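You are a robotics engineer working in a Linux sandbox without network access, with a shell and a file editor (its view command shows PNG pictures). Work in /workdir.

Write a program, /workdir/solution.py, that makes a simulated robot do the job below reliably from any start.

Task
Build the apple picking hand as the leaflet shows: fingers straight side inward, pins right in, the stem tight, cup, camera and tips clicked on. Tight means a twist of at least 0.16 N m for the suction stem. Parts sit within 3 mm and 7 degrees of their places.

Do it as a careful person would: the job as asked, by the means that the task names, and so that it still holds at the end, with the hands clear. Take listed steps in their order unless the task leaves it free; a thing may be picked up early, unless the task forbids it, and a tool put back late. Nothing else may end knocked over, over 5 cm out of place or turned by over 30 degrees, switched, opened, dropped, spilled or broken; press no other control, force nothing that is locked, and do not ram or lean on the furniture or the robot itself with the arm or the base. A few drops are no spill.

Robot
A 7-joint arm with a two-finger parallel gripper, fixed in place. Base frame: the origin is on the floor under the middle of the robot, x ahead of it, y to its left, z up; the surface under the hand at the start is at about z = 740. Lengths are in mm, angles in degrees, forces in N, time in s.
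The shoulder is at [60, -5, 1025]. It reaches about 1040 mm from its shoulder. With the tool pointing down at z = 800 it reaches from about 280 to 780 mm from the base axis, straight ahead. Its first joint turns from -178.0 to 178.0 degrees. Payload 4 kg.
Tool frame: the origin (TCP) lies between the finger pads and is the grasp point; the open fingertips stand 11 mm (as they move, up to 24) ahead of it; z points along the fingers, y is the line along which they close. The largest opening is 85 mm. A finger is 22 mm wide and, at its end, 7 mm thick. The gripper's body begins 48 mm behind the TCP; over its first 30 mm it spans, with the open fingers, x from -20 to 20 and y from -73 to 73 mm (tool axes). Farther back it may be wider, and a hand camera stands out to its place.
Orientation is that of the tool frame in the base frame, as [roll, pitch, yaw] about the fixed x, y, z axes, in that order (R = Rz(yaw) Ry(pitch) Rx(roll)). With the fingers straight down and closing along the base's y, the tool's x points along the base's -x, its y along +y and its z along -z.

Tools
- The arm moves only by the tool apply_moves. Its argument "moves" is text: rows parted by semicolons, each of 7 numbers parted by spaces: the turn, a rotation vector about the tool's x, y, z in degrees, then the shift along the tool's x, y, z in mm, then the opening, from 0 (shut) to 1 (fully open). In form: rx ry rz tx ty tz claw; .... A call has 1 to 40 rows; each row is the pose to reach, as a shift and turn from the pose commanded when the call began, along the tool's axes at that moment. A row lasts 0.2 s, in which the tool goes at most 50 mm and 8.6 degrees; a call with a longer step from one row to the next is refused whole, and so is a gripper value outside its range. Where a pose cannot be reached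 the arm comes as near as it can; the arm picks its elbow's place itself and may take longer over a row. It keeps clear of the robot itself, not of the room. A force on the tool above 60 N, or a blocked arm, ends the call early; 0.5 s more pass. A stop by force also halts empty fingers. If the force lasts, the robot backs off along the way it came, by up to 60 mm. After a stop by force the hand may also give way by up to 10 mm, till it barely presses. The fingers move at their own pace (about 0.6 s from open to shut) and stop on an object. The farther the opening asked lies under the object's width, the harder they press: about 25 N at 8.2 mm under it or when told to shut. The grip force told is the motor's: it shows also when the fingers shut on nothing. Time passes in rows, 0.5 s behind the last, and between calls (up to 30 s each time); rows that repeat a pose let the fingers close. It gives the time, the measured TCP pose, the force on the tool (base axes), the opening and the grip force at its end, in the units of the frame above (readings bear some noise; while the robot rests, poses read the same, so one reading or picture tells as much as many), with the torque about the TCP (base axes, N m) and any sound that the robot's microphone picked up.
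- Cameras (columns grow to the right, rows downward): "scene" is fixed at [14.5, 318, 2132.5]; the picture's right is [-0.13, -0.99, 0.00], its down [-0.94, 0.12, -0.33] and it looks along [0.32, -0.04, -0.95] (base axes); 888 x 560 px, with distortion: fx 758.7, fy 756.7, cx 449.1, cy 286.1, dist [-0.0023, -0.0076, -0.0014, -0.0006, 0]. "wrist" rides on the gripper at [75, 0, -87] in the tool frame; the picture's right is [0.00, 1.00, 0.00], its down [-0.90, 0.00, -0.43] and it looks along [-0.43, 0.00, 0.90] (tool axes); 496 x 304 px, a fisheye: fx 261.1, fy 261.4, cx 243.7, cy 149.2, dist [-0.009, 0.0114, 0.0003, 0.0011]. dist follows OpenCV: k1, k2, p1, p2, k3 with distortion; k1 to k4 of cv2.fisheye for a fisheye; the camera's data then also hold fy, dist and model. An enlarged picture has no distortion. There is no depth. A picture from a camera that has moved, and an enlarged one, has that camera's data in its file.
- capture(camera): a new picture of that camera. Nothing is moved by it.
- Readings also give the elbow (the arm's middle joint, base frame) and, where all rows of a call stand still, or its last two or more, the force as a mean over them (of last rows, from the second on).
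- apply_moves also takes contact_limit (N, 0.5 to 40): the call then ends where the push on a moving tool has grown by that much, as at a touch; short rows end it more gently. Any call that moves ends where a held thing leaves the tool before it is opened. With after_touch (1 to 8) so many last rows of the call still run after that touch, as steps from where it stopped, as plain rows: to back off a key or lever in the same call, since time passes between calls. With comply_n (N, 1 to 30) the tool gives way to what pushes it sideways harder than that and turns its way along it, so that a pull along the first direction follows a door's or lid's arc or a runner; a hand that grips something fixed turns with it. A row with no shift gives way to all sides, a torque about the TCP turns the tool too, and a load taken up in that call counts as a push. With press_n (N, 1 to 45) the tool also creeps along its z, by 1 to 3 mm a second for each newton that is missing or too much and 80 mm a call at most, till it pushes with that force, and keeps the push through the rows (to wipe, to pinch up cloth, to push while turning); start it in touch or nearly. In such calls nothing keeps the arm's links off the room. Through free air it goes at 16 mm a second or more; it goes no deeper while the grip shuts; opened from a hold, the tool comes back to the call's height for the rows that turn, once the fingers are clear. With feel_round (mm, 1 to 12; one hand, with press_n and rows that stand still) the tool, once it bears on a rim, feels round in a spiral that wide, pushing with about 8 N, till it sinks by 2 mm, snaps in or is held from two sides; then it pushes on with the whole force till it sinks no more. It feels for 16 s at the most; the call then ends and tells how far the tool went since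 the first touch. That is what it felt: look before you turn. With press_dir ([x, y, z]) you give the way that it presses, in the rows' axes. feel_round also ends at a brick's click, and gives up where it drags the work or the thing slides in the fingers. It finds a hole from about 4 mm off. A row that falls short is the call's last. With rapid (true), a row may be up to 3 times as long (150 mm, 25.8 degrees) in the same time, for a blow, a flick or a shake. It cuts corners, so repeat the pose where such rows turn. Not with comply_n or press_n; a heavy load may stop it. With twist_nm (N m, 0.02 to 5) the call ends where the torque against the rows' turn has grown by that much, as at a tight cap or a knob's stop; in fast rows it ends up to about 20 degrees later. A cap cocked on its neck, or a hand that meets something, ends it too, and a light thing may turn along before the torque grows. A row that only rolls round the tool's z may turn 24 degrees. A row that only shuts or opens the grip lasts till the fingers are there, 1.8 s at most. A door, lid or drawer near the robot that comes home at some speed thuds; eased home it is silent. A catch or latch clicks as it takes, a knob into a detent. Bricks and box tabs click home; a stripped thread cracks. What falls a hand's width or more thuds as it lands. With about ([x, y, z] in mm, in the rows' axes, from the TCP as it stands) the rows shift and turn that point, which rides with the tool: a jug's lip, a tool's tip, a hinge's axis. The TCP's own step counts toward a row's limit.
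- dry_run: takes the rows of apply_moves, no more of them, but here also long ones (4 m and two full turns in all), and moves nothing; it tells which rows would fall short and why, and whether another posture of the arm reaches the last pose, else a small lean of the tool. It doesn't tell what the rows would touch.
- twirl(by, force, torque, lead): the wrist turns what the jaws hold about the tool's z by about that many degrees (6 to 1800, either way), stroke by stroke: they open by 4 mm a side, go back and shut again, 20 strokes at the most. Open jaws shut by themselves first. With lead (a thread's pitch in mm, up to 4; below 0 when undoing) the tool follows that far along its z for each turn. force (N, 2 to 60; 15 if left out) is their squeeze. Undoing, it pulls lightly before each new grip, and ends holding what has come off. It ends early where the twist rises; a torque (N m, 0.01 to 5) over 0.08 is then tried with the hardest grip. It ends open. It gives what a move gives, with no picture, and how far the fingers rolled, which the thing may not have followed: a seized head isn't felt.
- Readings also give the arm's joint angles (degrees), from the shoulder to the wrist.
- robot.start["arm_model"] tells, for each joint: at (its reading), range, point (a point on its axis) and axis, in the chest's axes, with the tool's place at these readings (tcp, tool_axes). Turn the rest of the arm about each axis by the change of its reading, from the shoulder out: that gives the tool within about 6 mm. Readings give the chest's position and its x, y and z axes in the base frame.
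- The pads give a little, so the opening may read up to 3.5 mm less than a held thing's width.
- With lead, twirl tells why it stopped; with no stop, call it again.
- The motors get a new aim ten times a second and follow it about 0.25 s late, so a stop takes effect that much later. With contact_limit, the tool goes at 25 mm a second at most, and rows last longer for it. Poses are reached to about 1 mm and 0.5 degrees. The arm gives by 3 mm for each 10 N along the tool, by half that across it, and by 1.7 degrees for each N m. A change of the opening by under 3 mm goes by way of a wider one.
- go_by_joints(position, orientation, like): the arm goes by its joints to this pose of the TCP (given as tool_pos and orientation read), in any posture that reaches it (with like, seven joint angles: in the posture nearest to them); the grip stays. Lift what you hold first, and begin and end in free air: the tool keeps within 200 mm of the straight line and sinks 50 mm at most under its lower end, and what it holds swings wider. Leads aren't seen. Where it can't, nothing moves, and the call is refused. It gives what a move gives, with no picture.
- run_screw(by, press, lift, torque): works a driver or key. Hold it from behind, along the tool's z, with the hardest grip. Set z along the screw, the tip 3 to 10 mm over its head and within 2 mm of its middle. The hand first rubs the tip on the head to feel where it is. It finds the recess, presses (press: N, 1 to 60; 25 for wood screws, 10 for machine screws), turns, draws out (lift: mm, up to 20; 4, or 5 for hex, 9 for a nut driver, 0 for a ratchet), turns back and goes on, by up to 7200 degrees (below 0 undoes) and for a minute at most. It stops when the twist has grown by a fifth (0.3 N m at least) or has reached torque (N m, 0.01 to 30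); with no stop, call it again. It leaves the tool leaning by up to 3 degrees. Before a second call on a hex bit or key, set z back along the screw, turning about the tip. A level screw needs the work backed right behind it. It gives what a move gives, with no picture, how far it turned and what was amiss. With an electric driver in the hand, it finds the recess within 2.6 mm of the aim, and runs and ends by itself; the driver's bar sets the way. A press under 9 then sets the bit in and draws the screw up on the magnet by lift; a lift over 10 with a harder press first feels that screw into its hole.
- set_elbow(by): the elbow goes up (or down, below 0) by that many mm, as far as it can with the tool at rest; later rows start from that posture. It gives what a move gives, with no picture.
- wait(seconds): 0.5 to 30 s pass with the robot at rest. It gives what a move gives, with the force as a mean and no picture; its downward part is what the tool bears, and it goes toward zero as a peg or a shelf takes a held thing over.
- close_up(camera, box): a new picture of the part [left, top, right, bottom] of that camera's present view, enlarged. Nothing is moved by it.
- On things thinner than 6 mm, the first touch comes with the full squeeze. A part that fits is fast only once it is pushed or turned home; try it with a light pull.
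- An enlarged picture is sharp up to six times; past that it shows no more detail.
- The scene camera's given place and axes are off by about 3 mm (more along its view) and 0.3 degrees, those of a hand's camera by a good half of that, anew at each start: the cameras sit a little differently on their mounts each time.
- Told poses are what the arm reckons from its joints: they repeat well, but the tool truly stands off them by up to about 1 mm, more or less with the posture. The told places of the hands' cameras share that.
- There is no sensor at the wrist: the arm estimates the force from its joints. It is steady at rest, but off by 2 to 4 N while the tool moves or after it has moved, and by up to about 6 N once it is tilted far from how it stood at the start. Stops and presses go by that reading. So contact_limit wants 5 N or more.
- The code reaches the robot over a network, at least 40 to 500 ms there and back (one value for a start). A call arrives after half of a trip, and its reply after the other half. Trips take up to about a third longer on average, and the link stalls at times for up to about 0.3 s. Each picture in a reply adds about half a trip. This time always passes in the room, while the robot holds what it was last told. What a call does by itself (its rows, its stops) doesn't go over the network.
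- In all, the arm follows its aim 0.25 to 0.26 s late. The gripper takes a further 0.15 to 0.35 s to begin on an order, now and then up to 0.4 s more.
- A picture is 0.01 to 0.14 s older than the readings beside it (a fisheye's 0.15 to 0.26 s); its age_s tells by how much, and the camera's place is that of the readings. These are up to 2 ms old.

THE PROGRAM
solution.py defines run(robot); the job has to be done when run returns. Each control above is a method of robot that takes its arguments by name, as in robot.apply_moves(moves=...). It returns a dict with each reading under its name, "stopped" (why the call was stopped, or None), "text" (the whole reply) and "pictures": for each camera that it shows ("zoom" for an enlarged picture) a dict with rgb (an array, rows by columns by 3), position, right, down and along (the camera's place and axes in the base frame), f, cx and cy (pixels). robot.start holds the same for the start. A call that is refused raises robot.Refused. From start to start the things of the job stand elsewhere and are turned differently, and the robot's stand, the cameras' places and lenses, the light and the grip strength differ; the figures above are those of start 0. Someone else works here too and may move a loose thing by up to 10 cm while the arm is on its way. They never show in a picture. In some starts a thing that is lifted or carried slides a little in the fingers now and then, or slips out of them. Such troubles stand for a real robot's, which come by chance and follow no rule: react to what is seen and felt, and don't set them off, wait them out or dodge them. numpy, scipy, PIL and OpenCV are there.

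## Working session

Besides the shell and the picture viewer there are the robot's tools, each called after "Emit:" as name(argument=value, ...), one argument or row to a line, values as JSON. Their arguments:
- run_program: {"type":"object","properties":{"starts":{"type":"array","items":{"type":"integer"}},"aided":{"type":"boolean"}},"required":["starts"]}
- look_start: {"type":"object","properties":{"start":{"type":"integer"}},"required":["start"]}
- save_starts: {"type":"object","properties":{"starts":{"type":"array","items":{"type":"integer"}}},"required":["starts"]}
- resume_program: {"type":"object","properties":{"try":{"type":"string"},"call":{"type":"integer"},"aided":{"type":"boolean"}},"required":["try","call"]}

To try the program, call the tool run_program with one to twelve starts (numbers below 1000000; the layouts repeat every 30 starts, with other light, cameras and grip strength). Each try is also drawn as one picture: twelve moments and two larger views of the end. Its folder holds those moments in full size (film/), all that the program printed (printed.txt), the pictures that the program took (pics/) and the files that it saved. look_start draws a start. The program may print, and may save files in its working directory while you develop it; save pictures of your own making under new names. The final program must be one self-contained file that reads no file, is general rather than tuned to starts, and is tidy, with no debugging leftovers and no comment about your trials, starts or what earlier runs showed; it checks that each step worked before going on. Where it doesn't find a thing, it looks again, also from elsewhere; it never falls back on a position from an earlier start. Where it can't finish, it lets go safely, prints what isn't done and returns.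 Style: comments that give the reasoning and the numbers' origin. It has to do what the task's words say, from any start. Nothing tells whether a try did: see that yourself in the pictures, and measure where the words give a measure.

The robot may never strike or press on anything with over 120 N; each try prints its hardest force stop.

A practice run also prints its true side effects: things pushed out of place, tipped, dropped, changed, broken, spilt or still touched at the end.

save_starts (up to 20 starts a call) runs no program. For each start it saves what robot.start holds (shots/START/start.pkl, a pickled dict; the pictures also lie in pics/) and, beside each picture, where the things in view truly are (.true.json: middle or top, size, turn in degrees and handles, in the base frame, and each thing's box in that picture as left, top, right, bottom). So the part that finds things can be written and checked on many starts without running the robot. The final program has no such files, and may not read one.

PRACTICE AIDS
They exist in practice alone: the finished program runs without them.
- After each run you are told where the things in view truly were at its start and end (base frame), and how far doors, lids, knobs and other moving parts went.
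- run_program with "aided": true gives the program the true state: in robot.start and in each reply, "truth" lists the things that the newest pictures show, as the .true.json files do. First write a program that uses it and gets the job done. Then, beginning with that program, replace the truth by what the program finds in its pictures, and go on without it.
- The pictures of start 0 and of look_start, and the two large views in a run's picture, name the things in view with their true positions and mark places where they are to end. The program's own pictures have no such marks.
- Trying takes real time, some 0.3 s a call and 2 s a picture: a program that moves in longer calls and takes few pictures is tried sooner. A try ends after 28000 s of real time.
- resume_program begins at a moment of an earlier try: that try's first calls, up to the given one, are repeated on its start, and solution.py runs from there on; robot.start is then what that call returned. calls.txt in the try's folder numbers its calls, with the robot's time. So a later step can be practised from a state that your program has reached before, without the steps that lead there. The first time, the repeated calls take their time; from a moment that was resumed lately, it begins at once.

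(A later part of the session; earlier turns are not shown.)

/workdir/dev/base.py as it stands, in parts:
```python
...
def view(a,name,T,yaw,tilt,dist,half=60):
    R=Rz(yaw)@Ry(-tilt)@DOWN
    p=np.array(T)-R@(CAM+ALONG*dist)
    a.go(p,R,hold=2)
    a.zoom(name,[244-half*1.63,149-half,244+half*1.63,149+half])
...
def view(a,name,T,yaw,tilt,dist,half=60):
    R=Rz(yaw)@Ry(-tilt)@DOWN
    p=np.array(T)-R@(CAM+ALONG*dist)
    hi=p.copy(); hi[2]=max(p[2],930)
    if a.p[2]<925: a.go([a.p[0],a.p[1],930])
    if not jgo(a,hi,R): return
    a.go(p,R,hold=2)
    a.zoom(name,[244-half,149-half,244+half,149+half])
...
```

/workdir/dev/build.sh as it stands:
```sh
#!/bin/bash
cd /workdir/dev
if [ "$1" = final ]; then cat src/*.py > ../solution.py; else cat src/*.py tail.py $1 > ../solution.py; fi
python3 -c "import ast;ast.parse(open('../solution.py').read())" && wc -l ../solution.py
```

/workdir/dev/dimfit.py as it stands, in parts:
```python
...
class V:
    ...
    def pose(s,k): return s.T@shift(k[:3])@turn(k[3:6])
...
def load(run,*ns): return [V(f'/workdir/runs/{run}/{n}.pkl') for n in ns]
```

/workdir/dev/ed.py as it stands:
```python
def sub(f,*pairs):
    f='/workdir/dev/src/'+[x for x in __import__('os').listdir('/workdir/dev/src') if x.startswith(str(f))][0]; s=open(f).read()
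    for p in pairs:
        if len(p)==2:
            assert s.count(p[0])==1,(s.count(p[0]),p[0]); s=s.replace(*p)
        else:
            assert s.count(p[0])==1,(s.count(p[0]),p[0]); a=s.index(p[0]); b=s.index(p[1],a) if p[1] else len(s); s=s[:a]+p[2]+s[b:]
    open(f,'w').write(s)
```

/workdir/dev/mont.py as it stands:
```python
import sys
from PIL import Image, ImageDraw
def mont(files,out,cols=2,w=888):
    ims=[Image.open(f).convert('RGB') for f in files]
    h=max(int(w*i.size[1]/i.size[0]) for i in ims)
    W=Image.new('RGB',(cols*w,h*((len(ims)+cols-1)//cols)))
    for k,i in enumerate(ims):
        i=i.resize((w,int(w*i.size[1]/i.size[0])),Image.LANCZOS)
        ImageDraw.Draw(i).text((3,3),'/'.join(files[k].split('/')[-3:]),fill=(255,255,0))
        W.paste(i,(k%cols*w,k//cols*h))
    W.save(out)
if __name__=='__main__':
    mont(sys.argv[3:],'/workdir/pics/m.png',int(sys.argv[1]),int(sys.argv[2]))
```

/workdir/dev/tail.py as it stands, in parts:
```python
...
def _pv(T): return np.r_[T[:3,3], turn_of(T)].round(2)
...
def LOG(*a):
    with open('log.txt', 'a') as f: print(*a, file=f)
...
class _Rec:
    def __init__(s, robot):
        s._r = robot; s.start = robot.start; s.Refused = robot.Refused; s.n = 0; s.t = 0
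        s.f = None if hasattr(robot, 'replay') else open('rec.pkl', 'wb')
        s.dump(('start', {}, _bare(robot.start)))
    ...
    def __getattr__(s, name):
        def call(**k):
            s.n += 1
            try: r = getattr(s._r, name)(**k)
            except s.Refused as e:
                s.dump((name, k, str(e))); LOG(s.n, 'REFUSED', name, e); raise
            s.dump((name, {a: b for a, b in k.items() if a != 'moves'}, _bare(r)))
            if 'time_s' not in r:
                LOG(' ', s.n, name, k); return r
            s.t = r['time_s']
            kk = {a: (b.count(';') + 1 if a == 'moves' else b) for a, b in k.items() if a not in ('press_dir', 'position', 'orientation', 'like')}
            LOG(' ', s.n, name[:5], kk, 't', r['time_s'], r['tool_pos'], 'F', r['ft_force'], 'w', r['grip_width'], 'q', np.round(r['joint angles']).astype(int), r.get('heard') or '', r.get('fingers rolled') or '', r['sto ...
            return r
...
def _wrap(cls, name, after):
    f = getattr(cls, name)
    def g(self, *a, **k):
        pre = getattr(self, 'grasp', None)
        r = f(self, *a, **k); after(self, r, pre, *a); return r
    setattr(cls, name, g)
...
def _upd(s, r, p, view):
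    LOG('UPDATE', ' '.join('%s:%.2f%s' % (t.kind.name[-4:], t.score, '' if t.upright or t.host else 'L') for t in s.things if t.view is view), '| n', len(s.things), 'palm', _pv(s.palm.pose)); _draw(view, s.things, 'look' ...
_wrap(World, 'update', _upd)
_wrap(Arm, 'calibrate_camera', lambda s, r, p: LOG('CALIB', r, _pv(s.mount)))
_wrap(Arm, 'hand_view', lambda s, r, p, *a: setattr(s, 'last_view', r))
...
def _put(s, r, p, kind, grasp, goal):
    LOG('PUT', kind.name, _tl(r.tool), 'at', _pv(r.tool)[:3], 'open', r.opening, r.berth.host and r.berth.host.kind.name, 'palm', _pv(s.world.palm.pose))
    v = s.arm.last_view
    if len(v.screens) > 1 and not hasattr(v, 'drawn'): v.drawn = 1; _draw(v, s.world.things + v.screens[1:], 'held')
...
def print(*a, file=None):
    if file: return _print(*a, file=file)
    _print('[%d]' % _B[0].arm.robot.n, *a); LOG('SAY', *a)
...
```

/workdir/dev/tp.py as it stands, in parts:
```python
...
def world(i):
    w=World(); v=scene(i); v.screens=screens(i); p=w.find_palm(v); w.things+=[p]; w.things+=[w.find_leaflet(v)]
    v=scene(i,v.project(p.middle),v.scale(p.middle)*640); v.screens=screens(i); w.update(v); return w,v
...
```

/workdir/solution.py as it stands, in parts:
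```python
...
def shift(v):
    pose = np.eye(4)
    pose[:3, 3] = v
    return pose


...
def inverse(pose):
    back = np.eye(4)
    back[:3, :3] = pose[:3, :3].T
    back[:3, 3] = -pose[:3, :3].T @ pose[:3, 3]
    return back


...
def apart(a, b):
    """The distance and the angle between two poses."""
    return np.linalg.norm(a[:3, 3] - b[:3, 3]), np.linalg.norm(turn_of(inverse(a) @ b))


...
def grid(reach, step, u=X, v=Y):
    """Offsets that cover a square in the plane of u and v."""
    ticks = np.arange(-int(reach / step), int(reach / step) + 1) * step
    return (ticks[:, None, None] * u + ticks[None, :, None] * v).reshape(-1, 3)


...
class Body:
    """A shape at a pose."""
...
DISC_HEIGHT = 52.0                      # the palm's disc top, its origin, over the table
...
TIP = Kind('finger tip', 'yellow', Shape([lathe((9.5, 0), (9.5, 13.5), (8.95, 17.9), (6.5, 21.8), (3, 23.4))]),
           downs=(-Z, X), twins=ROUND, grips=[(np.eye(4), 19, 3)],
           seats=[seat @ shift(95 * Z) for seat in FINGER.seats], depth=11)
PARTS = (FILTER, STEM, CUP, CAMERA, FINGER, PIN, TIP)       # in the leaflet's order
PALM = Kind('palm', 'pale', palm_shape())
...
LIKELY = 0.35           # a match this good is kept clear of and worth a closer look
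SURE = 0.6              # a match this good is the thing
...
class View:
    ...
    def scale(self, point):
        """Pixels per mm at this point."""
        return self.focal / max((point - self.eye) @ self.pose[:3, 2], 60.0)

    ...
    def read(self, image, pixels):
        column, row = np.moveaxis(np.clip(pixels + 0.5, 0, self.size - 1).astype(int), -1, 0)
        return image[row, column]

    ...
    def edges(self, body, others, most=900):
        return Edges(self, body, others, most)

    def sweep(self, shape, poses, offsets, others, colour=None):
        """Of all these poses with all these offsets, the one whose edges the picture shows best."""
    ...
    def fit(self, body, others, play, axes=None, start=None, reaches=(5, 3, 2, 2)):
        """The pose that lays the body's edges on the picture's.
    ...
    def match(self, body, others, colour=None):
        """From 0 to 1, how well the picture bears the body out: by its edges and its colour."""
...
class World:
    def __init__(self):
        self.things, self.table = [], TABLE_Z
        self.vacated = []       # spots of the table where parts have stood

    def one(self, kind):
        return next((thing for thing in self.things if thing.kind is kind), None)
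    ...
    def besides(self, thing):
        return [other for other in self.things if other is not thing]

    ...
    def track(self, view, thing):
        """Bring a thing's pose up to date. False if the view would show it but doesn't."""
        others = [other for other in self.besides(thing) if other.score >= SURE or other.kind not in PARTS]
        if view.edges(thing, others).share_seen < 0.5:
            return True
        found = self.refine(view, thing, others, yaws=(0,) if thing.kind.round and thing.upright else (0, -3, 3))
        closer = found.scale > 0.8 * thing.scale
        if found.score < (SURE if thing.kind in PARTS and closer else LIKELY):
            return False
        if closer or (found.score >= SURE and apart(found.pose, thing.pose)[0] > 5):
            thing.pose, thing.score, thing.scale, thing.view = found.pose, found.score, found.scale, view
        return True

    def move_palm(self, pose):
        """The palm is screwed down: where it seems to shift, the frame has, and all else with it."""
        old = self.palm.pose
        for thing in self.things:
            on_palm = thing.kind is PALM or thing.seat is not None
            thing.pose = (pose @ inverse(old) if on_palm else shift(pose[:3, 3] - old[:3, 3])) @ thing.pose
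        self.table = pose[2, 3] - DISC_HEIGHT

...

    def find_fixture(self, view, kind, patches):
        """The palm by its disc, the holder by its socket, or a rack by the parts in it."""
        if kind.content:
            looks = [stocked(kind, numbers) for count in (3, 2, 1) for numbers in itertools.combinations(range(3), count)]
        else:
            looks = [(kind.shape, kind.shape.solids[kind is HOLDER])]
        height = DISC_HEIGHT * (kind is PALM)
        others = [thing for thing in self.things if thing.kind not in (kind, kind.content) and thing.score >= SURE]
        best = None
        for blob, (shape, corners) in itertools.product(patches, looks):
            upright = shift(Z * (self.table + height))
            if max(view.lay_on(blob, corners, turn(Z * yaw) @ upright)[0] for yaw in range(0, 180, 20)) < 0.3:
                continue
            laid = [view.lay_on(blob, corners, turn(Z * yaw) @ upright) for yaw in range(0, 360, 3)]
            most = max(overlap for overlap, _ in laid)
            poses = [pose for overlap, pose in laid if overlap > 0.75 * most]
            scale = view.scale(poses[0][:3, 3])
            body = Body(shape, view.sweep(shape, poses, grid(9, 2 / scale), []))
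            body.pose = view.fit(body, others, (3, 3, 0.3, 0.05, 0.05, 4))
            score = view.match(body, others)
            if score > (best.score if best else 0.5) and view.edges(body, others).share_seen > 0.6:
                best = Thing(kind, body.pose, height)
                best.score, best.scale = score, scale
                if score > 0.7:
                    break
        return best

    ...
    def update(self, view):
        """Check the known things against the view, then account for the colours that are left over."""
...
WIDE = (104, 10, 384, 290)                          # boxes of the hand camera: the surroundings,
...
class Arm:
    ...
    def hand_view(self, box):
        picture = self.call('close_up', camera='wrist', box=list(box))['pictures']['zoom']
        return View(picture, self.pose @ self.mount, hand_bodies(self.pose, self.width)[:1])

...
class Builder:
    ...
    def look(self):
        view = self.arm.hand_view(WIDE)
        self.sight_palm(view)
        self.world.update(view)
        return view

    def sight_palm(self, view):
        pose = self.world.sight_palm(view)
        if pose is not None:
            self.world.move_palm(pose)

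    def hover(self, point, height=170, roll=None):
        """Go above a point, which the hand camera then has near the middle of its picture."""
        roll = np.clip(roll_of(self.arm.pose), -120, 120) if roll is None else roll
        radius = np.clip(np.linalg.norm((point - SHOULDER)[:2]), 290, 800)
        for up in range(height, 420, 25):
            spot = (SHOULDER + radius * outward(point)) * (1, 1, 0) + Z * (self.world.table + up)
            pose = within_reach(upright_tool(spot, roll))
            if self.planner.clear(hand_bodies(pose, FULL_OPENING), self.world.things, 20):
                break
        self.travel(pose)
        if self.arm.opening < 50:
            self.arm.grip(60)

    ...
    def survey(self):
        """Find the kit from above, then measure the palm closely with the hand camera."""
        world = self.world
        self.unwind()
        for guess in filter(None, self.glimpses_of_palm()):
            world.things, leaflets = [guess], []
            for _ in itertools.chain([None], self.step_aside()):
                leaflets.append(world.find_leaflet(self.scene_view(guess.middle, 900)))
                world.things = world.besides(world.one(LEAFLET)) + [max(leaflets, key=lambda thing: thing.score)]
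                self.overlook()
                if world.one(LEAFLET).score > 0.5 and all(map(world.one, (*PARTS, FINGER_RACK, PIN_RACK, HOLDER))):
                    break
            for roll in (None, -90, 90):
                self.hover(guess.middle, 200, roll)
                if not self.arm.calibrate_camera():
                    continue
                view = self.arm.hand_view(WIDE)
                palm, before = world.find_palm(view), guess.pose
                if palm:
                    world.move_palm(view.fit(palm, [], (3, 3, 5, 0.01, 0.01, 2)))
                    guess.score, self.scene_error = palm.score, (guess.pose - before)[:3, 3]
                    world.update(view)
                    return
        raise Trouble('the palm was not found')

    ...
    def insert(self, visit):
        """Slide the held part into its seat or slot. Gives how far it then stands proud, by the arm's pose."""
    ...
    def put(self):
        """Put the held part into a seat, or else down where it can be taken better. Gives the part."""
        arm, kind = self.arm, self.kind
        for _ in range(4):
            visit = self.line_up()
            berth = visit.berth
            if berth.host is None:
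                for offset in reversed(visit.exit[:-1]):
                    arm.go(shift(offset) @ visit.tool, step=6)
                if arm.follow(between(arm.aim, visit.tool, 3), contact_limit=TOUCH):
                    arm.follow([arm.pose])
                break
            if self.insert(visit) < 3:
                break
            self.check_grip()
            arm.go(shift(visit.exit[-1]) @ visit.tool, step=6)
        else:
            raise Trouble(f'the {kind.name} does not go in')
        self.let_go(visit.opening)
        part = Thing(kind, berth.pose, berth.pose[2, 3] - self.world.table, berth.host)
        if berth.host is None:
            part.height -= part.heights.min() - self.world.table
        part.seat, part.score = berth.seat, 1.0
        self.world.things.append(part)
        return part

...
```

View /workdir/pics/m.png

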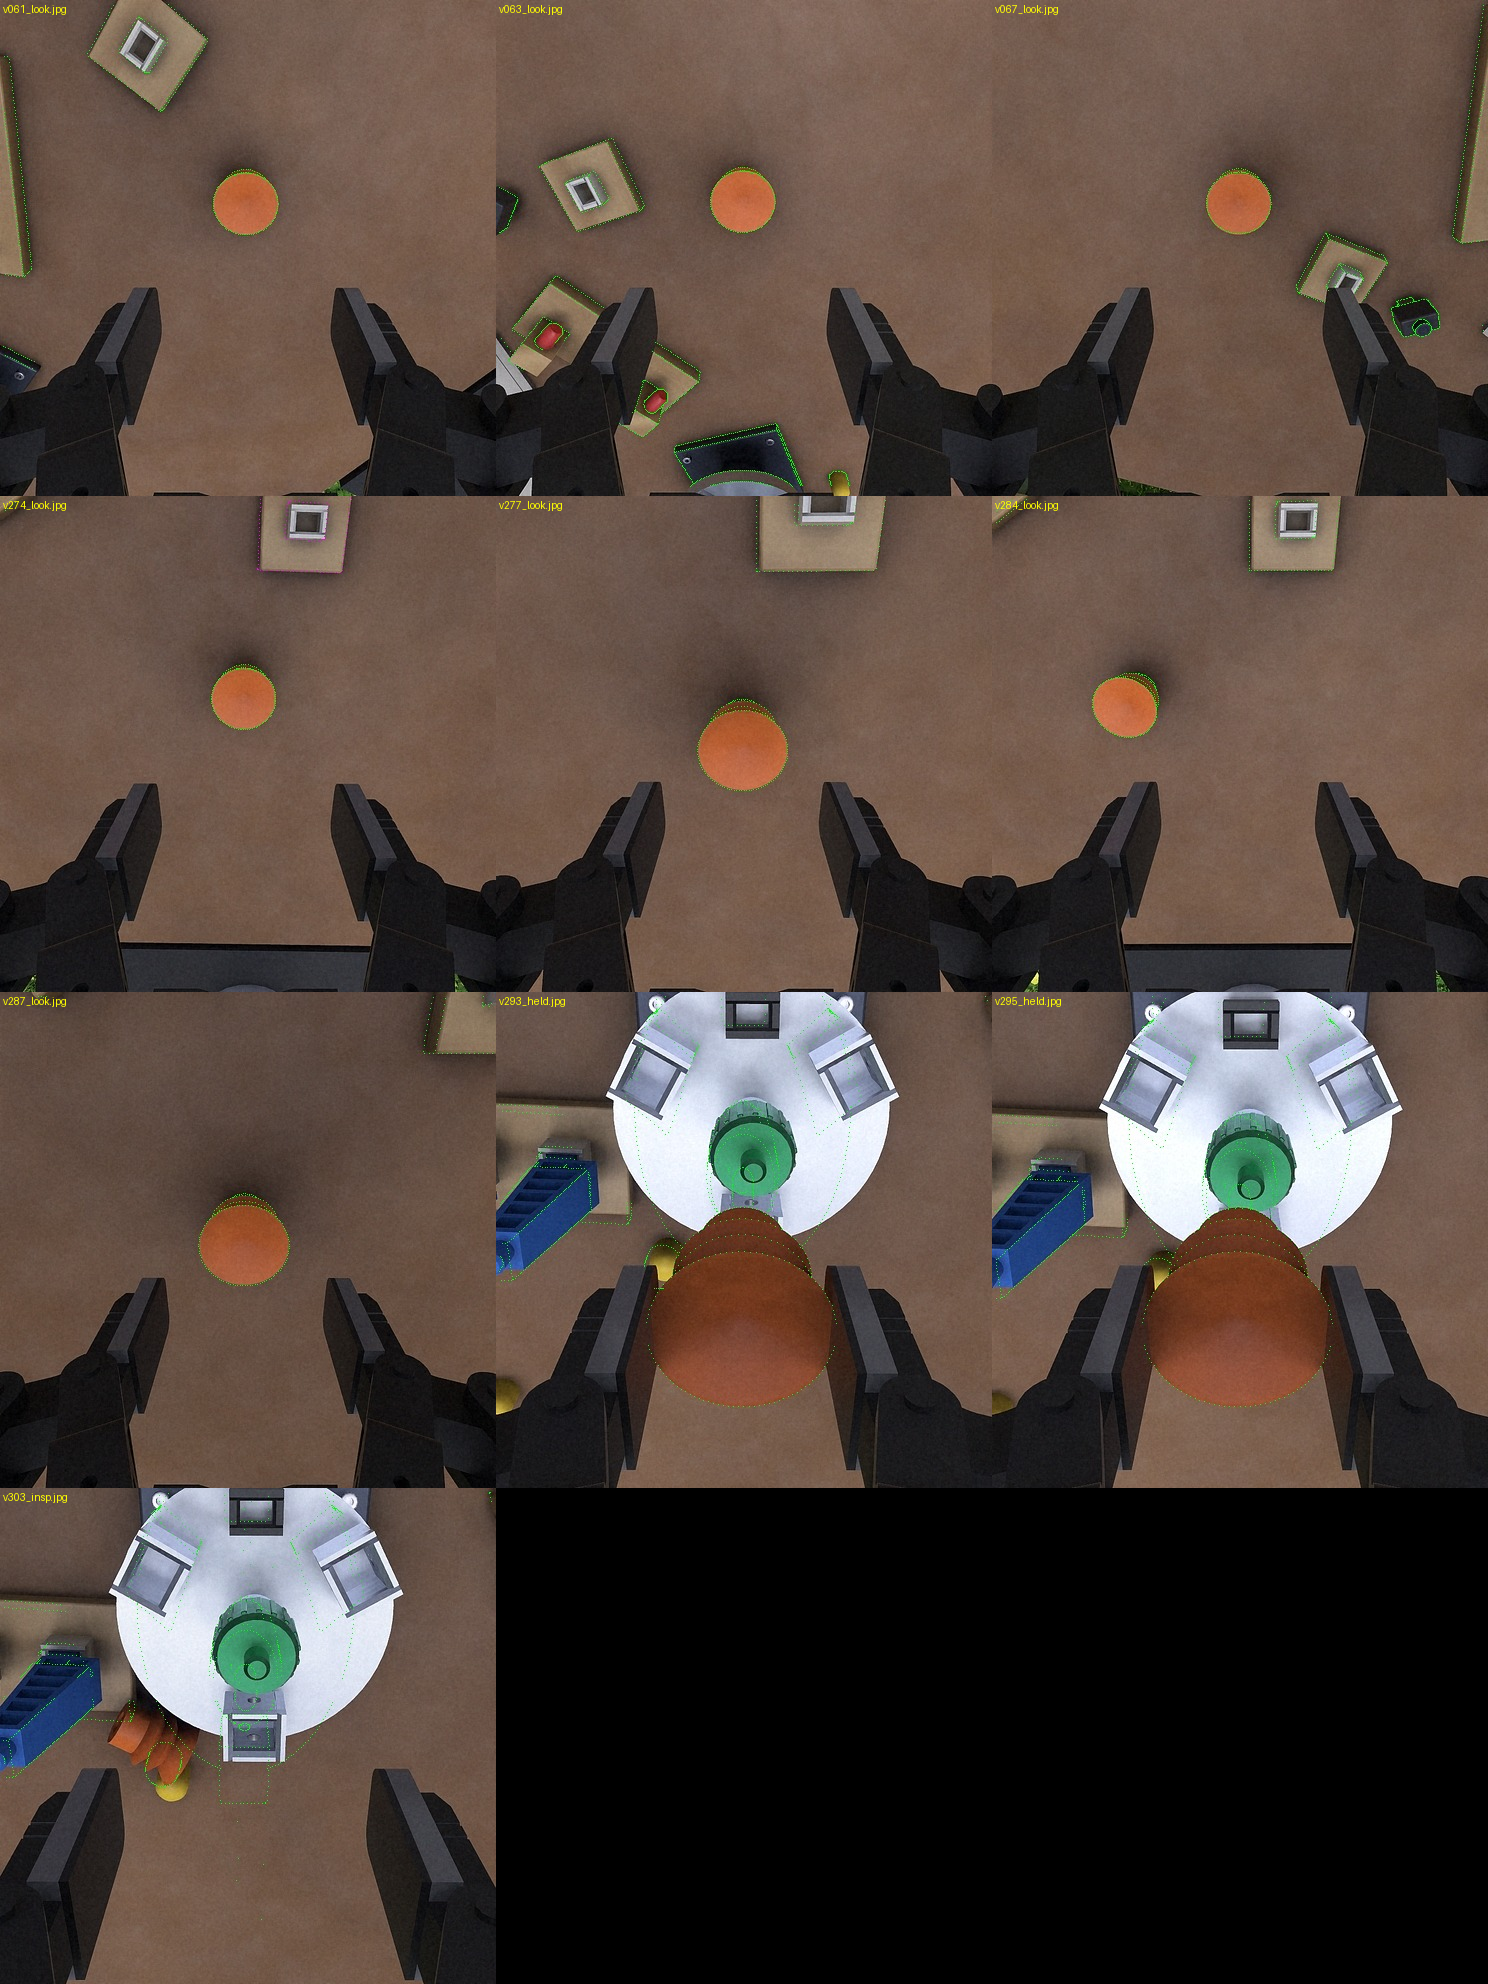

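```bash
cd /workdir/dev; python3 - <<'E'
from ed import sub
sub(40,
("""        self.vacated = []       # spots of the table where parts have stood
""","""        self.vacated = []       # spots of the table where parts have stood
        self.anchor = None      # the palm's pose as it was first measured closely
"""),
("""        closer = found.scale > 0.8 * thing.scale
""","""    def find_fixture""","""        closer = found.scale > 0.6 * thing.scale
        if found.score < (SURE if thing.kind in PARTS and closer else LIKELY):
            return False
        if closer or (found.score >= SURE and apart(found.pose, thing.pose)[0] > 5):
            thing.pose, thing.score, thing.scale = found.pose, found.score, found.scale
        thing.view = view
        return True

    def anchor_palm(self, pose):
        \"\"\"The palm is screwed down: where it seems to have shifted, the frame has, and all else with it.\"\"\"
        offset = shift((pose - self.palm.pose)[:3, 3])
        for thing in self.things:
            thing.pose = offset @ thing.pose
        self.palm.pose = self.anchor = pose
        self.table = pose[2, 3] - DISC_HEIGHT

    def sight_palm(self, view):
        \"\"\"Put the palm, with what is on it, where this view has it. False if the view doesn't show it well.

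        The arm's error differs from posture to posture, so each step needs its own sighting.
        All of them set out from the anchor, lest their errors add up.
        \"\"\"
        palm, others = Body(PALM.shape, self.anchor), self.besides(self.palm)
        start = view.sweep(palm.shape, [palm.pose], grid(5, 1.5 / view.scale(palm.middle)), others)
        palm.pose = view.fit(palm, others, (3, 3, 0.15, 0.01, 0.01, 1), start=start)
        if view.edges(palm, others).share_seen < 0.15 or view.match(palm, others) < 0.45:
            return False
        change = palm.pose @ inverse(self.palm.pose)
        for thing in self.things:
            if thing.kind is PALM or thing.seat is not None:
                thing.pose = change @ thing.pose
        return True

"""))
sub(30,("""        return self.focal / max((point - self.eye) @ self.pose[:3, 2], 60.0)""","""        return self.focal / np.linalg.norm(point - self.eye)"""))
sub(70,
("""        view = self.arm.hand_view(WIDE)
        self.sight_palm(view)
""","""    def hover""","""        view = self.arm.hand_view(WIDE)
        self.world.update(view)
        return view

"""),
("world.move_palm(view.fit","world.anchor_palm(view.fit"),
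("""            self.sight_palm(view)
            if self.kind is TIP:""","""            self.world.sight_palm(view)
            if self.kind is TIP:"""),
("""        self.sight_palm(view)
        seat =""","""        self.world.sight_palm(view)
        seat ="""),
("if self.insert(visit) < 3:","if abs(self.insert(visit)) < 3:"))
s=open('tail.py').read()
s=s.replace("_wrap(Arm, 'calibrate_camera'","""_wrap(World, 'sight_palm', lambda s, r, p, v: LOG('PALM', r, _pv(s.palm.pose), 'seen %.2f match %.2f' % (v.edges(s.palm, s.besides(s.palm)).share_seen, v.match(s.palm, s.besides(s.palm)))))
_wrap(Arm, 'calibrate_camera'""")
s=s.replace(", 'palm', _pv(s.world.palm.pose))",")").replace(", 'palm', _pv(s.palm.pose)); _draw","); _draw")
s=s.replace("""            s.n += 1
""","""            s.n += 1
            if s.n > _MAX: raise SystemError('too many calls')
""").replace("_B = []","_B = []; _MAX = 520")
open('tail.py','w').write(s)
E
cat > replay.py <<'E'
"""python3 replay.py RUN [N]: replays a recorded try offline up to call N, in /tmp/rp"""
import sys,os,pickle,glob,numpy as np
from PIL import Image
class End(BaseException): pass
class Replay:
    replay=True
    class Refused(Exception): pass
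    def __init__(s,run,upto=10**9):
        s.d=glob.glob('/workdir/runs/%03d_*'%int(run))[0] if str(run).isdigit() else '/workdir/runs/'+run
        s.recs=[]; f=open(s.d+'/rec.pkl','rb')
        while True:
            try: s.recs.append(pickle.load(f))
            except Exception: break
        s.i=0; s.upto=upto; s.start=s.get(0)
    def get(s,i):
        r=s.recs[i][2]
        if isinstance(r,str): raise s.Refused(r)
        for c,p in r['pictures'].items():
            f=s.d+'/pics/%03d_%s.png'%(i,c)
            if os.path.exists(f): p['rgb']=np.array(Image.open(f).convert('RGB'))
        return r
    def __getattr__(s,name):
        def call(**k):
            s.i+=1
            if s.i>s.upto or s.i>=len(s.recs): raise End('end %d'%s.i)
            if s.recs[s.i][0]!=name: raise End('diverged at %d: %s vs recorded %s'%(s.i,name,s.recs[s.i][0]))
            return s.get(s.i)
        return call
def play(run,upto=10**9,src='/workdir/solution.py',hook=None):
    os.system('rm -rf /tmp/rp; mkdir /tmp/rp'); os.chdir('/tmp/rp')
    g={}; exec(compile(open(src).read(),src,'exec'),g); r=Replay(run,upto)
    if hook: hook(g)
    try: g['run'](r)
    except End as e: print(e)
    return g,g['_B'][0],r
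if __name__=='__main__': play(sys.argv[1],*map(int,sys.argv[2:3]))
E
./build.sh; ls -la ../runs/009_start0/rec.pkl; time python3 replay.py 9 62; grep -v "^  " /tmp/rp/log.txt | cut -c1-200
```

```text
1738 ../solution.pyls: cannot access '../runs/009_start0/rec.pkl': No such file or directory
Traceback (most recent call last):
  File "/workdir/dev/replay.py", line 36, in <module>
    if __name__=='__main__': play(sys.argv[1],*map(int,sys.argv[2:3]))
                             ~~~~^^^^^^^^^^^^^^^^^^^^^^^^^^^^^^^^^^^^^
  File "/workdir/dev/replay.py", line 31, in play
    g={}; exec(compile(open(src).read(),src,'exec'),g); r=Replay(run,upto)
                                                          ~~~~~~^^^^^^^^^^
  File "/workdir/dev/replay.py", line 10, in __init__
    s.recs=[]; f=open(s.d+'/rec.pkl','rb')
                 ~~~~^^^^^^^^^^^^^^^^^^^^^
FileNotFoundError: [Errno 2] No such file or directory: '/workdir/runs/009_start0/rec.pkl'

real	0m0.639s
user	0m0.586s
sys	0m0.126s
grep: /tmp/rp/log.txt: No such file or directory
```

```bash
cd /workdir/runs/009_start0; ls | wc -l; ls | grep -v jpg; du -sh . pics; grep -c "UPDATE\|INSPECT\|HELD" log.txt
```

```text
115
calls.txt
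film
film.png
log.txt
pics
printed.txt
solution.py
61M	.
108
```

```bash
cd /workdir/dev; sed -i "s/hasattr(robot, 'replay')/type(robot).__name__ == 'Replay'/" tail.py; ./build.sh
```

```text
1738 ../solution.py
```

Emit:
run_program(
  starts=[0],
)

```text
start 0: the program ran to its end; ended at 1042 s after 498 calls; force stops 0; side effects: picker pin is still touched; picture: runs/010_start0/film.png
truly, at the start (base frame, mm): picker finger middle [519.0, 498.0, 805.0], turned -92.0 degrees; locking pin middle [586.0, 164.0, 774.0], turned -61.0 degrees; picker finger middle [517.0, 448.0, 805.0], turned -92.0 degrees; locking pin middle [610.0, 120.0, 774.0], turned -61.0 degrees; picker finger middle [515.0, 398.0, 805.0], turned -92.0 degrees; locking pin middle [634.0, 76.0, 774.0], turned -61.0 degrees; air filter middle [492.0, -91.0, 753.0], turned -81.0 degrees; finger tip middle [455.0, 357.0, 752.0], turned 74.0 degrees; finger tip middle [349.0, 472.0, 752.0], turned 50.0 degrees; finger tip middle [444.0, 593.0, 752.0], turned 154.0 degrees; suction stem middle [476.0, 182.0, 758.0], turned 55.0 degrees; suction cup middle [452.0, 13.0, 759.0], turned 34.0 degrees; camera module middle [615.0, -27.0, 757.0], turned 41.0 degrees; camera holder middle [550.0, -20.0, 752.0], turned -90.0 degrees; pin holder middle [606.0, 118.0, 762.0], turned -61.0 degrees
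truly, at the end (base frame, mm): picker finger middle [576.0, 356.0, 845.0], turned 60.0 degrees; locking pin middle [497.0, 311.0, 802.0], turned -90.0 degrees; picker finger middle [498.0, 310.0, 845.0], turned -180.0 degrees; locking pin middle [577.0, 264.0, 802.0], turned 30.0 degrees; picker finger middle [576.0, 265.0, 845.0], turned -60.0 degrees; locking pin middle [585.0, 50.0, 795.0], turned -61.0 degrees; finger tip middle [455.0, 357.0, 752.0], turned 74.0 degrees; finger tip middle [349.0, 472.0, 752.0], turned 50.0 degrees; finger tip middle [444.0, 593.0, 752.0], turned 154.0 degrees; suction stem middle [550.0, 310.0, 835.0], turned 55.0 degrees; suction cup middle [550.0, 310.0, 861.0], turned 34.0 degrees; camera module middle [595.0, 311.0, 812.0], turned 90.0 degrees; pin holder middle [562.0, 92.0, 775.0], turned -65.0 degrees; camera holder middle [550.0, -20.0, 752.0], turned -90.0 degrees; leaflet middle [801.0, 178.0, 873.0], turned -95.0 degrees; finger holder middle [517.0, 453.0, 754.0], turned -92.0 degrees
[266] Trying again, since the pin does not go in.
[299] Trying again, since the pin does not go in.
[332] Trying again, since the pin does not go in.
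[365] Trying again, since the pin does not go in.
[398] Trying again, since the pin does not go in.
[431] Trying again, since the pin does not go in.
[464] Trying again, since the pin does not go in.
[497] Trying again, since the pin does not go in.
[498] Stopped: a pin could not be fitted.
[498] calls 498 sim 1042.2 real 831
```

```bash
cd /workdir/runs/010_start0; cat > ../../dev/lg.sh <<'E'
#!/bin/bash
# lg.sh RUN FROM TO : log lines between calls ; lg.sh RUN : summary
d=$(ls -d /workdir/runs/$(printf %03d $1)_*)
if [ -z "$2" ]; then awk '/^  /{n=$1} /^(HELD|INSERT|INSPECT|SAY|PALM False)/{print n, $0}' $d/log.txt | tr -s ' ' | cut -c1-150
else awk -v a=$2 -v b=$3 '/^  /{n=$1} n>=a&&n<=b' $d/log.txt | tr -s ' ' | sed "s/'//g; s/apply {moves: /mv{/; s/contact_limit/cl/; s/stopped in row \([0-9]*\): the force on the tool changed.*/CONTACT \1/; s/close_up {camera: \([a-z]*\), box: \[\([0-9]*\).*/pic \1 \2/; s/,//g" | cut -c1-${W:-190}; fi
E
chmod +x ../../dev/lg.sh; ../../dev/lg.sh 10 | head -42; ../../dev/lg.sh 10 183 245
```

```text
19 HELD air filter moved [ 0.28 -0.07 0.08 -0.07 0.38 0.01] foot [ 0.44 -0.04 0.08] match 0.97
24 INSERT air filter 0.09 []
27 INSPECT air filter [-0.59 0.62] match 0.95
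39 HELD suction stem moved [-0.1 -0.03 -0.17 0.32 -1.12 0.02] foot [-0.34 -0.1 -0.17] match 0.89
44 INSERT suction stem -0.04 []
47 INSPECT suction stem [6.77 1.08] match 0.95
58 INSPECT suction stem [1.02 0.98] match 0.97
70 HELD suction cup moved [ 0.21 -0.02 0.37 0.25 0.1 -0.01] foot [ 0.26 -0.16 0.37] match 0.85
75 INSERT suction cup 0.0 ['snap']
78 INSPECT suction cup [0.18 0.54] match 0.88
89 HELD camera moved [-1.06 0.03 2.67 -0.06 0.24 0.05] foot [-0.96 0.05 2.67] match 0.95
91 HELD camera moved [-0.02 -0.01 -0. -0.01 0.01 -0.01] foot [-0.01 -0.01 -0. ] match 0.92
96 INSERT camera 0.0 ['snap']
99 INSPECT camera [-1.15 0.75] match 0.91
111 HELD finger moved [-0.59 0.08 0.34 -0.16 -3.42 0.37] foot [-5.11 0.28 0.19] match 0.79
113 HELD finger moved [-0.01 -0.01 0.01 -0.02 -0.02 0.18] foot [-0.03 0.01 0.01] match 0.77
118 INSERT finger -0.12 []
121 INSPECT finger [0.81 0.39] match 0.92
134 HELD finger moved [-0.75 -0.09 -0.18 -0.7 -2.32 -0.15] foot [-3.82 0.84 -0.25] match 0.84
136 HELD finger moved [ 0.01 -0.01 0.02 0.01 0.05 -0.03] foot [ 0.08 -0.02 0.02] match 0.83
141 INSERT finger -0.05 []
144 INSPECT finger [-0.05 0.27] match 0.90
157 HELD finger moved [ 0.13 -0.07 0.1 -0.55 -0.36 -0.23] foot [-0.34 0.62 0.14] match 0.82
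162 INSERT finger -0.05 []
165 INSPECT finger [0.28 0.21] match 0.96
181 HELD pin moved [-0.22 0.08 -0.01 -0.01 -0.2 0.01] foot [-0.27 0.09 0.12] match 0.79
186 INSERT pin -0.53 []
189 INSPECT pin [0.23 1.47] match 0.81
205 HELD pin moved [-0.12 0.01 -0.02 -0.03 -0.06 0.08] foot [-0.13 0.08 0.02] match 0.76
210 INSERT pin -0.41 []
213 INSPECT pin [0.19 0.36] match 0.80
230 HELD pin moved [ 0.14 -0.08 0.03 0.03 -0.1 0.22] foot [ 0.13 -0.27 -0.05] match 0.44
230 PALM False [550.99 309.96 791.7 0.01 -0. 0.15] seen 0.06 match 0.14
237 INSERT pin 19.81 []
240 HELD pin moved [-0.83 0.04 -0.19 -0.03 12.05 -0.11] foot [1.64 0.13 9.66] match 0.51
240 PALM False [550.99 309.96 791.7 0.01 -0. 0.15] seen 0.06 match 0.28
244 HELD pin moved [ 0.04 0.04 0.02 -0. -0.37 -0.03] foot [-0.07 0.07 -0.29] match 0.39
244 PALM False [550.99 309.96 791.7 0.01 -0. 0.15] seen 0.00 match 0.00
249 INSERT pin -8.44 []
252 HELD pin moved [ 0.03 -0.03 0.02 -0.02 -0.17 -0.04] foot [-0.02 0.01 -0.12] match 0.43
252 PALM False [550.99 309.96 791.7 0.01 -0. 0.15] seen 0.00 match 0.00
257 INSERT pin -10.72 []
 183 mv{4 cl: 9.0} t 454.6 [443.4 310.8 818.6] F [-1.3 0.4 -1.2] w 12.8 q [ 66 36 25 112 1 20 -48] 
 184 mv{13 cl: 7.0} t 457.9 [470.3 310.8 819.0] F [-0.7 -1.1 0.1] w 12.8 q [ 61 38 23 108 1 22 -46] 
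 185 mv{8 press_n: 14.0} t 460.2 [471.5 310.7 818.8] F [-13.9 -1.5 2.6] w 12.8 q [ 60 38 22 108 1 23 -45] 
 186 mv{2} t 461.3 [471.4 310.7 818.7] F [-9.8 -0.6 -1.2] w 12.8 q [ 60 38 22 108 1 23 -45] 
INSERT pin -0.53 []
 187 mv{2} t 463.2 [471.4 310.6 818.8] F [-0.9 -0.1 -1.0] w 28.8 q [ 60 38 22 108 1 23 -45] 
 188 mv{6} t 465.1 [460.1 310.2 867.8] F [-1.4 1.0 -0.7] w 28.8 q [ 63 32 24 107 3 29 -46] 
 189 pic wrist 144
PALM True [550.24 310.21 791.7 0.01 -0. 0.69] seen 0.22 match 0.83
INSPECT pin [0.23 1.47] match 0.81
 190 mv{14} t 469.2 [610.9 120.1 909.3] F [-0.7 -0.3 -0.5] w 28.8 q [ 25 42 24 73 -17 68 -25] 
 191 mv{2} t 470.7 [610.8 120.0 909.5] F [-1.0 -0.9 -0.6] w 59.6 q [ 25 42 24 73 -17 68 -25] 
 192 pic wrist 104
UPDATE rack:0.86 lder:0.77 | n 19
 193 mv{14} t 474.7 [610.7 120.2 909.8] F [0.0 -0.2 -0.9] w 59.6 q [ 33 45 40 74 -29 71 -90] 
 194 pic wrist 104
UPDATE rack:0.94 pin:0.89 pin:0.87 | n 19
PLAN pin [628.96 129.66 774.77 23.85 -91.58 22.29] tilt 23 roll 17 cost 0.0 1.1 open 29 hold [ 39.19 0. 32.4 -0. -110. -0. ] to palm
 195 mv{2} t 477.2 [610.7 120.2 909.9] F [0.0 -0.3 -0.8] w 28.8 q [ 33 45 40 74 -29 71 -89] 
 196 mv{20} t 482.0 [571.0 98.8 840.4] F [-0.6 0.2 -0.7] w 28.8 q [ 7 34 0 106 -15 26 26] 
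 197 mv{4} t 483.5 [568.6 95.6 834.1] F [-1.0 0.1 -1.7] w 28.8 q [ -3 33 -11 113 -16 13 39] 
 198 pic wrist 104
UPDATE rack:0.87 pin:0.89 pin:0.93 | n 19
PLAN pin [629.05 129.86 774.73 23.89 -91.68 22.3 ] tilt 23 roll 17 cost 0.0 0.7 open 29 hold [ 39.19 0. 32.4 -0. -110. -0. ] to palm
 199 mv{2} t 485.6 [568.4 95.7 834.1] F [-1.3 0.5 -0.3] w 28.8 q [ -3 33 -12 114 -16 12 39] 
 200 mv{12 cl: 9.0} t 488.7 [585.6 105.9 788.3] F [-0.3 -0.4 -0.6] w 28.8 q [ -2 41 -12 112 -16 6 39] 
 201 mv{2} t 490.2 [585.7 105.9 788.4] F [-0.9 0.1 -0.9] w 12.8 q [ -2 41 -12 111 -16 7 39] 
 202 mv{8} t 492.5 [551.0 86.6 785.4] F [-0.7 -0.2 0.2] w 12.8 q [ -8 39 -16 118 -15 2 41] 
PUT pin tilt 20 roll 96 at [591.06 241.44 818.63] open 29 palm
 203 mv{20} t 497.2 [616.6 198.6 837.3] F [0.5 0.3 -1.0] w 12.8 q [ -2 57 -28 63 4 69 104] 
 204 mv{2} t 498.3 [616.3 198.5 819.1] F [-0.9 -0.3 -1.9] w 12.8 q [ -2 58 -28 64 4 67 104] 
 205 pic wrist 144
HELD pin moved [-0.12 0.01 -0.02 -0.03 -0.06 0.08] foot [-0.13 0.08 0.02] match 0.76
PALM True [550.98 309.85 791.71 0.01 -0. -0.31] seen 0.18 match 0.74
PUT pin tilt 20 roll 95 at [590.53 240.46 818.66] open 29 palm
 206 mv{2} t 500.6 [610.5 205.8 818.9] F [-0.6 -0.6 0.1] w 12.8 q [ -2 58 -28 65 4 65 103] 
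 207 mv{5 cl: 9.0} t 502.4 [604.2 216.5 818.5] F [-0.7 -0.8 -1.9] w 12.8 q [ -1 57 -28 67 4 64 102] 
 208 mv{13 cl: 7.0} t 505.6 [591.1 239.9 818.3] F [-0.1 0.0 -1.5] w 12.8 q [ 1 57 -28 68 4 63 100] 
 209 mv{8 press_n: 14.0} t 507.9 [590.3 240.8 818.6] F [6.7 -12.2 -0.8] w 12.8 q [ 2 56 -27 69 4 62 99] 
 210 mv{2} t 509.0 [590.4 240.8 818.5] F [5.4 -9.8 -2.7] w 12.8 q [ 2 56 -27 69 4 62 99] 
INSERT pin -0.41 []
 211 mv{2} t 511.0 [590.6 240.8 818.7] F [-0.4 -0.5 -1.4] w 28.8 q [ 2 56 -27 69 4 62 99] 
 212 mv{6} t 512.9 [593.8 234.4 866.6] F [-0.1 -0.8 -1.8] w 28.8 q [ 1 54 -28 65 3 69 99] 
 213 pic wrist 144
PALM True [550.99 309.96 791.7 0.01 -0. 0.15] seen 0.20 match 0.96
INSPECT pin [0.19 0.36] match 0.80
 214 mv{8} t 515.7 [634.7 75.6 909.4] F [-0.4 1.2 -1.6] w 28.8 q [ -1 44 -17 68 12 69 88] 
 215 mv{2} t 517.2 [634.7 75.7 909.4] F [-0.4 0.9 -1.3] w 60.8 q [ -1 44 -17 68 12 69 88] 
 216 pic wrist 104
UPDATE rack:0.89 lder:0.66 | n 18
 217 mv{20} t 522.4 [635.5 76.4 909.8] F [-1.3 -0.1 -1.0] w 60.8 q [ 15 43 14 69 -10 69 -27] 
 218 mv{13} t 525.7 [635.0 76.4 909.8] F [-0.3 -0.4 -0.3] w 60.4 q [ 24 45 33 69 -24 72 -94] 
 219 pic wrist 104
UPDATE rack:0.88 pin:0.93 | n 18
PLAN pin [652.6 85.67 774.79 24.05 -91.61 22.52] tilt 13 roll -156 cost 2.3 2.5 open 29 hold [-47.44 0. 24.98 0. 100. 0. ] to palm
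 220 mv{2} t 528.7 [635.1 76.4 909.9] F [-0.2 -0.7 -0.3] w 28.4 q [ 24 45 33 69 -24 72 -94] 
 221 mv{11} t 531.6 [597.3 54.5 836.5] F [-1.1 -0.5 -1.0] w 28.8 q [ 25 41 36 99 -46 43 -115] 
 222 pic wrist 104
UPDATE rack:0.86 pin:0.98 | n 18
PLAN pin [652.13 85.33 774.66 23.82 -91.55 22.33] tilt 13 roll -157 cost 2.3 2.2 open 29 hold [-47.44 0. 24.98 0. 100. 0. ] to palm
 223 mv{2} t 534.0 [596.7 53.6 836.5] F [-0.4 0.0 -0.3] w 28.8 q [ 25 40 36 100 -46 43 -115] 
 224 mv{12 cl: 9.0} t 537.1 [606.4 59.6 787.2] F [-1.4 -0.2 -0.9] w 28.4 q [ 22 46 31 100 -52 37 -111] 
 225 mv{2} t 538.6 [606.5 59.7 787.3] F [-1.2 -0.6 -0.2] w 12.8 q [ 23 46 32 100 -51 37 -112] 
 226 mv{8} t 540.9 [571.9 40.5 786.9] F [0.3 0.6 4.0] w 12.8 q [ 20 42 29 107 -53 33 -105] 
PUT pin tilt 31 roll 21 at [585.34 385.87 815.54] open 29 palm
 227 mv{20} t 545.9 [616.6 166.9 953.1] F [-0.5 0.3 -1.5] w 12.8 q [ 30 42 26 65 -17 76 -80] 
 228 mv{20} t 550.6 [616.3 403.0 955.4] F [2.0 1.1 -0.6] w 12.8 q [50 60 13 30 13 90 2] 
 229 mv{10} t 553.3 [610.0 428.9 814.1] F [0.6 0.6 -0.6] w 12.8 q [54 73 14 31 17 82 5] 
 230 pic wrist 144
HELD pin moved [ 0.14 -0.08 0.03 0.03 -0.1 0.22] foot [ 0.13 -0.27 -0.05] match 0.44
PALM False [550.99 309.96 791.7 0.01 -0. 0.15] seen 0.06 match 0.14
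PUT pin tilt 31 roll 21 at [585.28 385.71 815.63] open 29 palm
 231 mv{2} t 555.3 [605.4 420.1 814.8] F [0.0 -0.3 -0.2] w 12.8 q [55 70 14 36 18 80 5] 
 232 mv{4 cl: 9.0} t 557.0 [598.6 410.0 815.2] F [-0.1 1.3 -2.4] w 12.8 q [55 68 14 42 18 76 4] 
 233 mv{13 cl: 7.0} t 558.8 [597.1 407.3 817.0] F [0.5 2.9 0.3] w 12.8 q [55 66 14 45 18 74 3] CONTACT 6
 234 mv{8 press_n: 14.0} t 561.1 [595.2 406.2 819.2] F [9.0 12.2 -1.3] w 12.8 q [56 65 15 47 19 72 2] 
 235 mv{2} t 562.2 [595.5 406.1 819.2] F [6.4 9.0 0.0] w 12.8 q [56 66 15 46 19 73 2] 
 236 mv{8 press_n: 14.0 feel_round: 3} t 579.1 [594.6 403.2 818.1] F [1.5 8.1 2.8] w 12.8 q [54 65 13 46 17 74 4] 
 237 mv{2} t 580.2 [594.5 403.3 818.0] F [2.4 6.8 -0.6] w 12.8 q [54 66 13 45 18 74 4] 
INSERT pin 19.81 []
 238 mv{5} t 581.9 [604.8 416.3 813.8] F [0.3 0.0 -0.8] w 12.8 q [55 70 14 37 18 80 4] 
PUT pin tilt 31 roll 21 at [585.28 385.71 815.63] open 29 palm
 239 mv{2} t 583.0 [609.6 428.9 815.4] F [-1.3 -0.3 -0.7] w 12.8 q [54 72 14 31 18 82 5] 
 240 pic wrist 144
HELD pin moved [-0.83 0.04 -0.19 -0.03 12.05 -0.11] foot [1.64 0.13 9.66] match 0.51
PALM False [550.99 309.96 791.7 0.01 -0. 0.15] seen 0.06 match 0.28
PUT pin tilt 25 roll -156 at [601.75 57.04 785.83] open 29 pin rack
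 241 mv{20} t 588.8 [628.1 277.8 956.4] F [-0.6 0.6 -2.1] w 12.8 q [ 32 48 12 49 -8 82 -38] 
 242 mv{20} t 593.5 [579.1 58.8 955.1] F [-0.3 -0.7 -2.1] w 12.8 q [ 27 25 36 99 -33 48 -112] 
 243 mv{11} t 596.4 [567.7 36.6 784.0] F [-0.8 -0.3 -0.8] w 12.8 q [ 7 40 15 117 -84 23 -68] 
 244 pic wrist 144
HELD pin moved [ 0.04 0.04 0.02 -0. -0.37 -0.03] foot [-0.07 0.07 -0.29] match 0.39
PALM False [550.99 309.96 791.7 0.01 -0. 0.15] seen 0.00 match 0.00
PUT pin tilt 24 roll -156 at [601.89 57.07 785.91] open 29 pin rack
 245 mv{2} t 598.3 [567.8 36.9 784.2] F [-0.9 0.2 -1.2] w 12.8 q [ 7 40 15 117 -84 23 -68] 
```

```bash
cd /workdir/runs/010_start0; python3 ../../dev/mont.py 3 496 v089* v111* v181* v189* v192* v222* v230* v240* v244*
```

```text
(no output)
```

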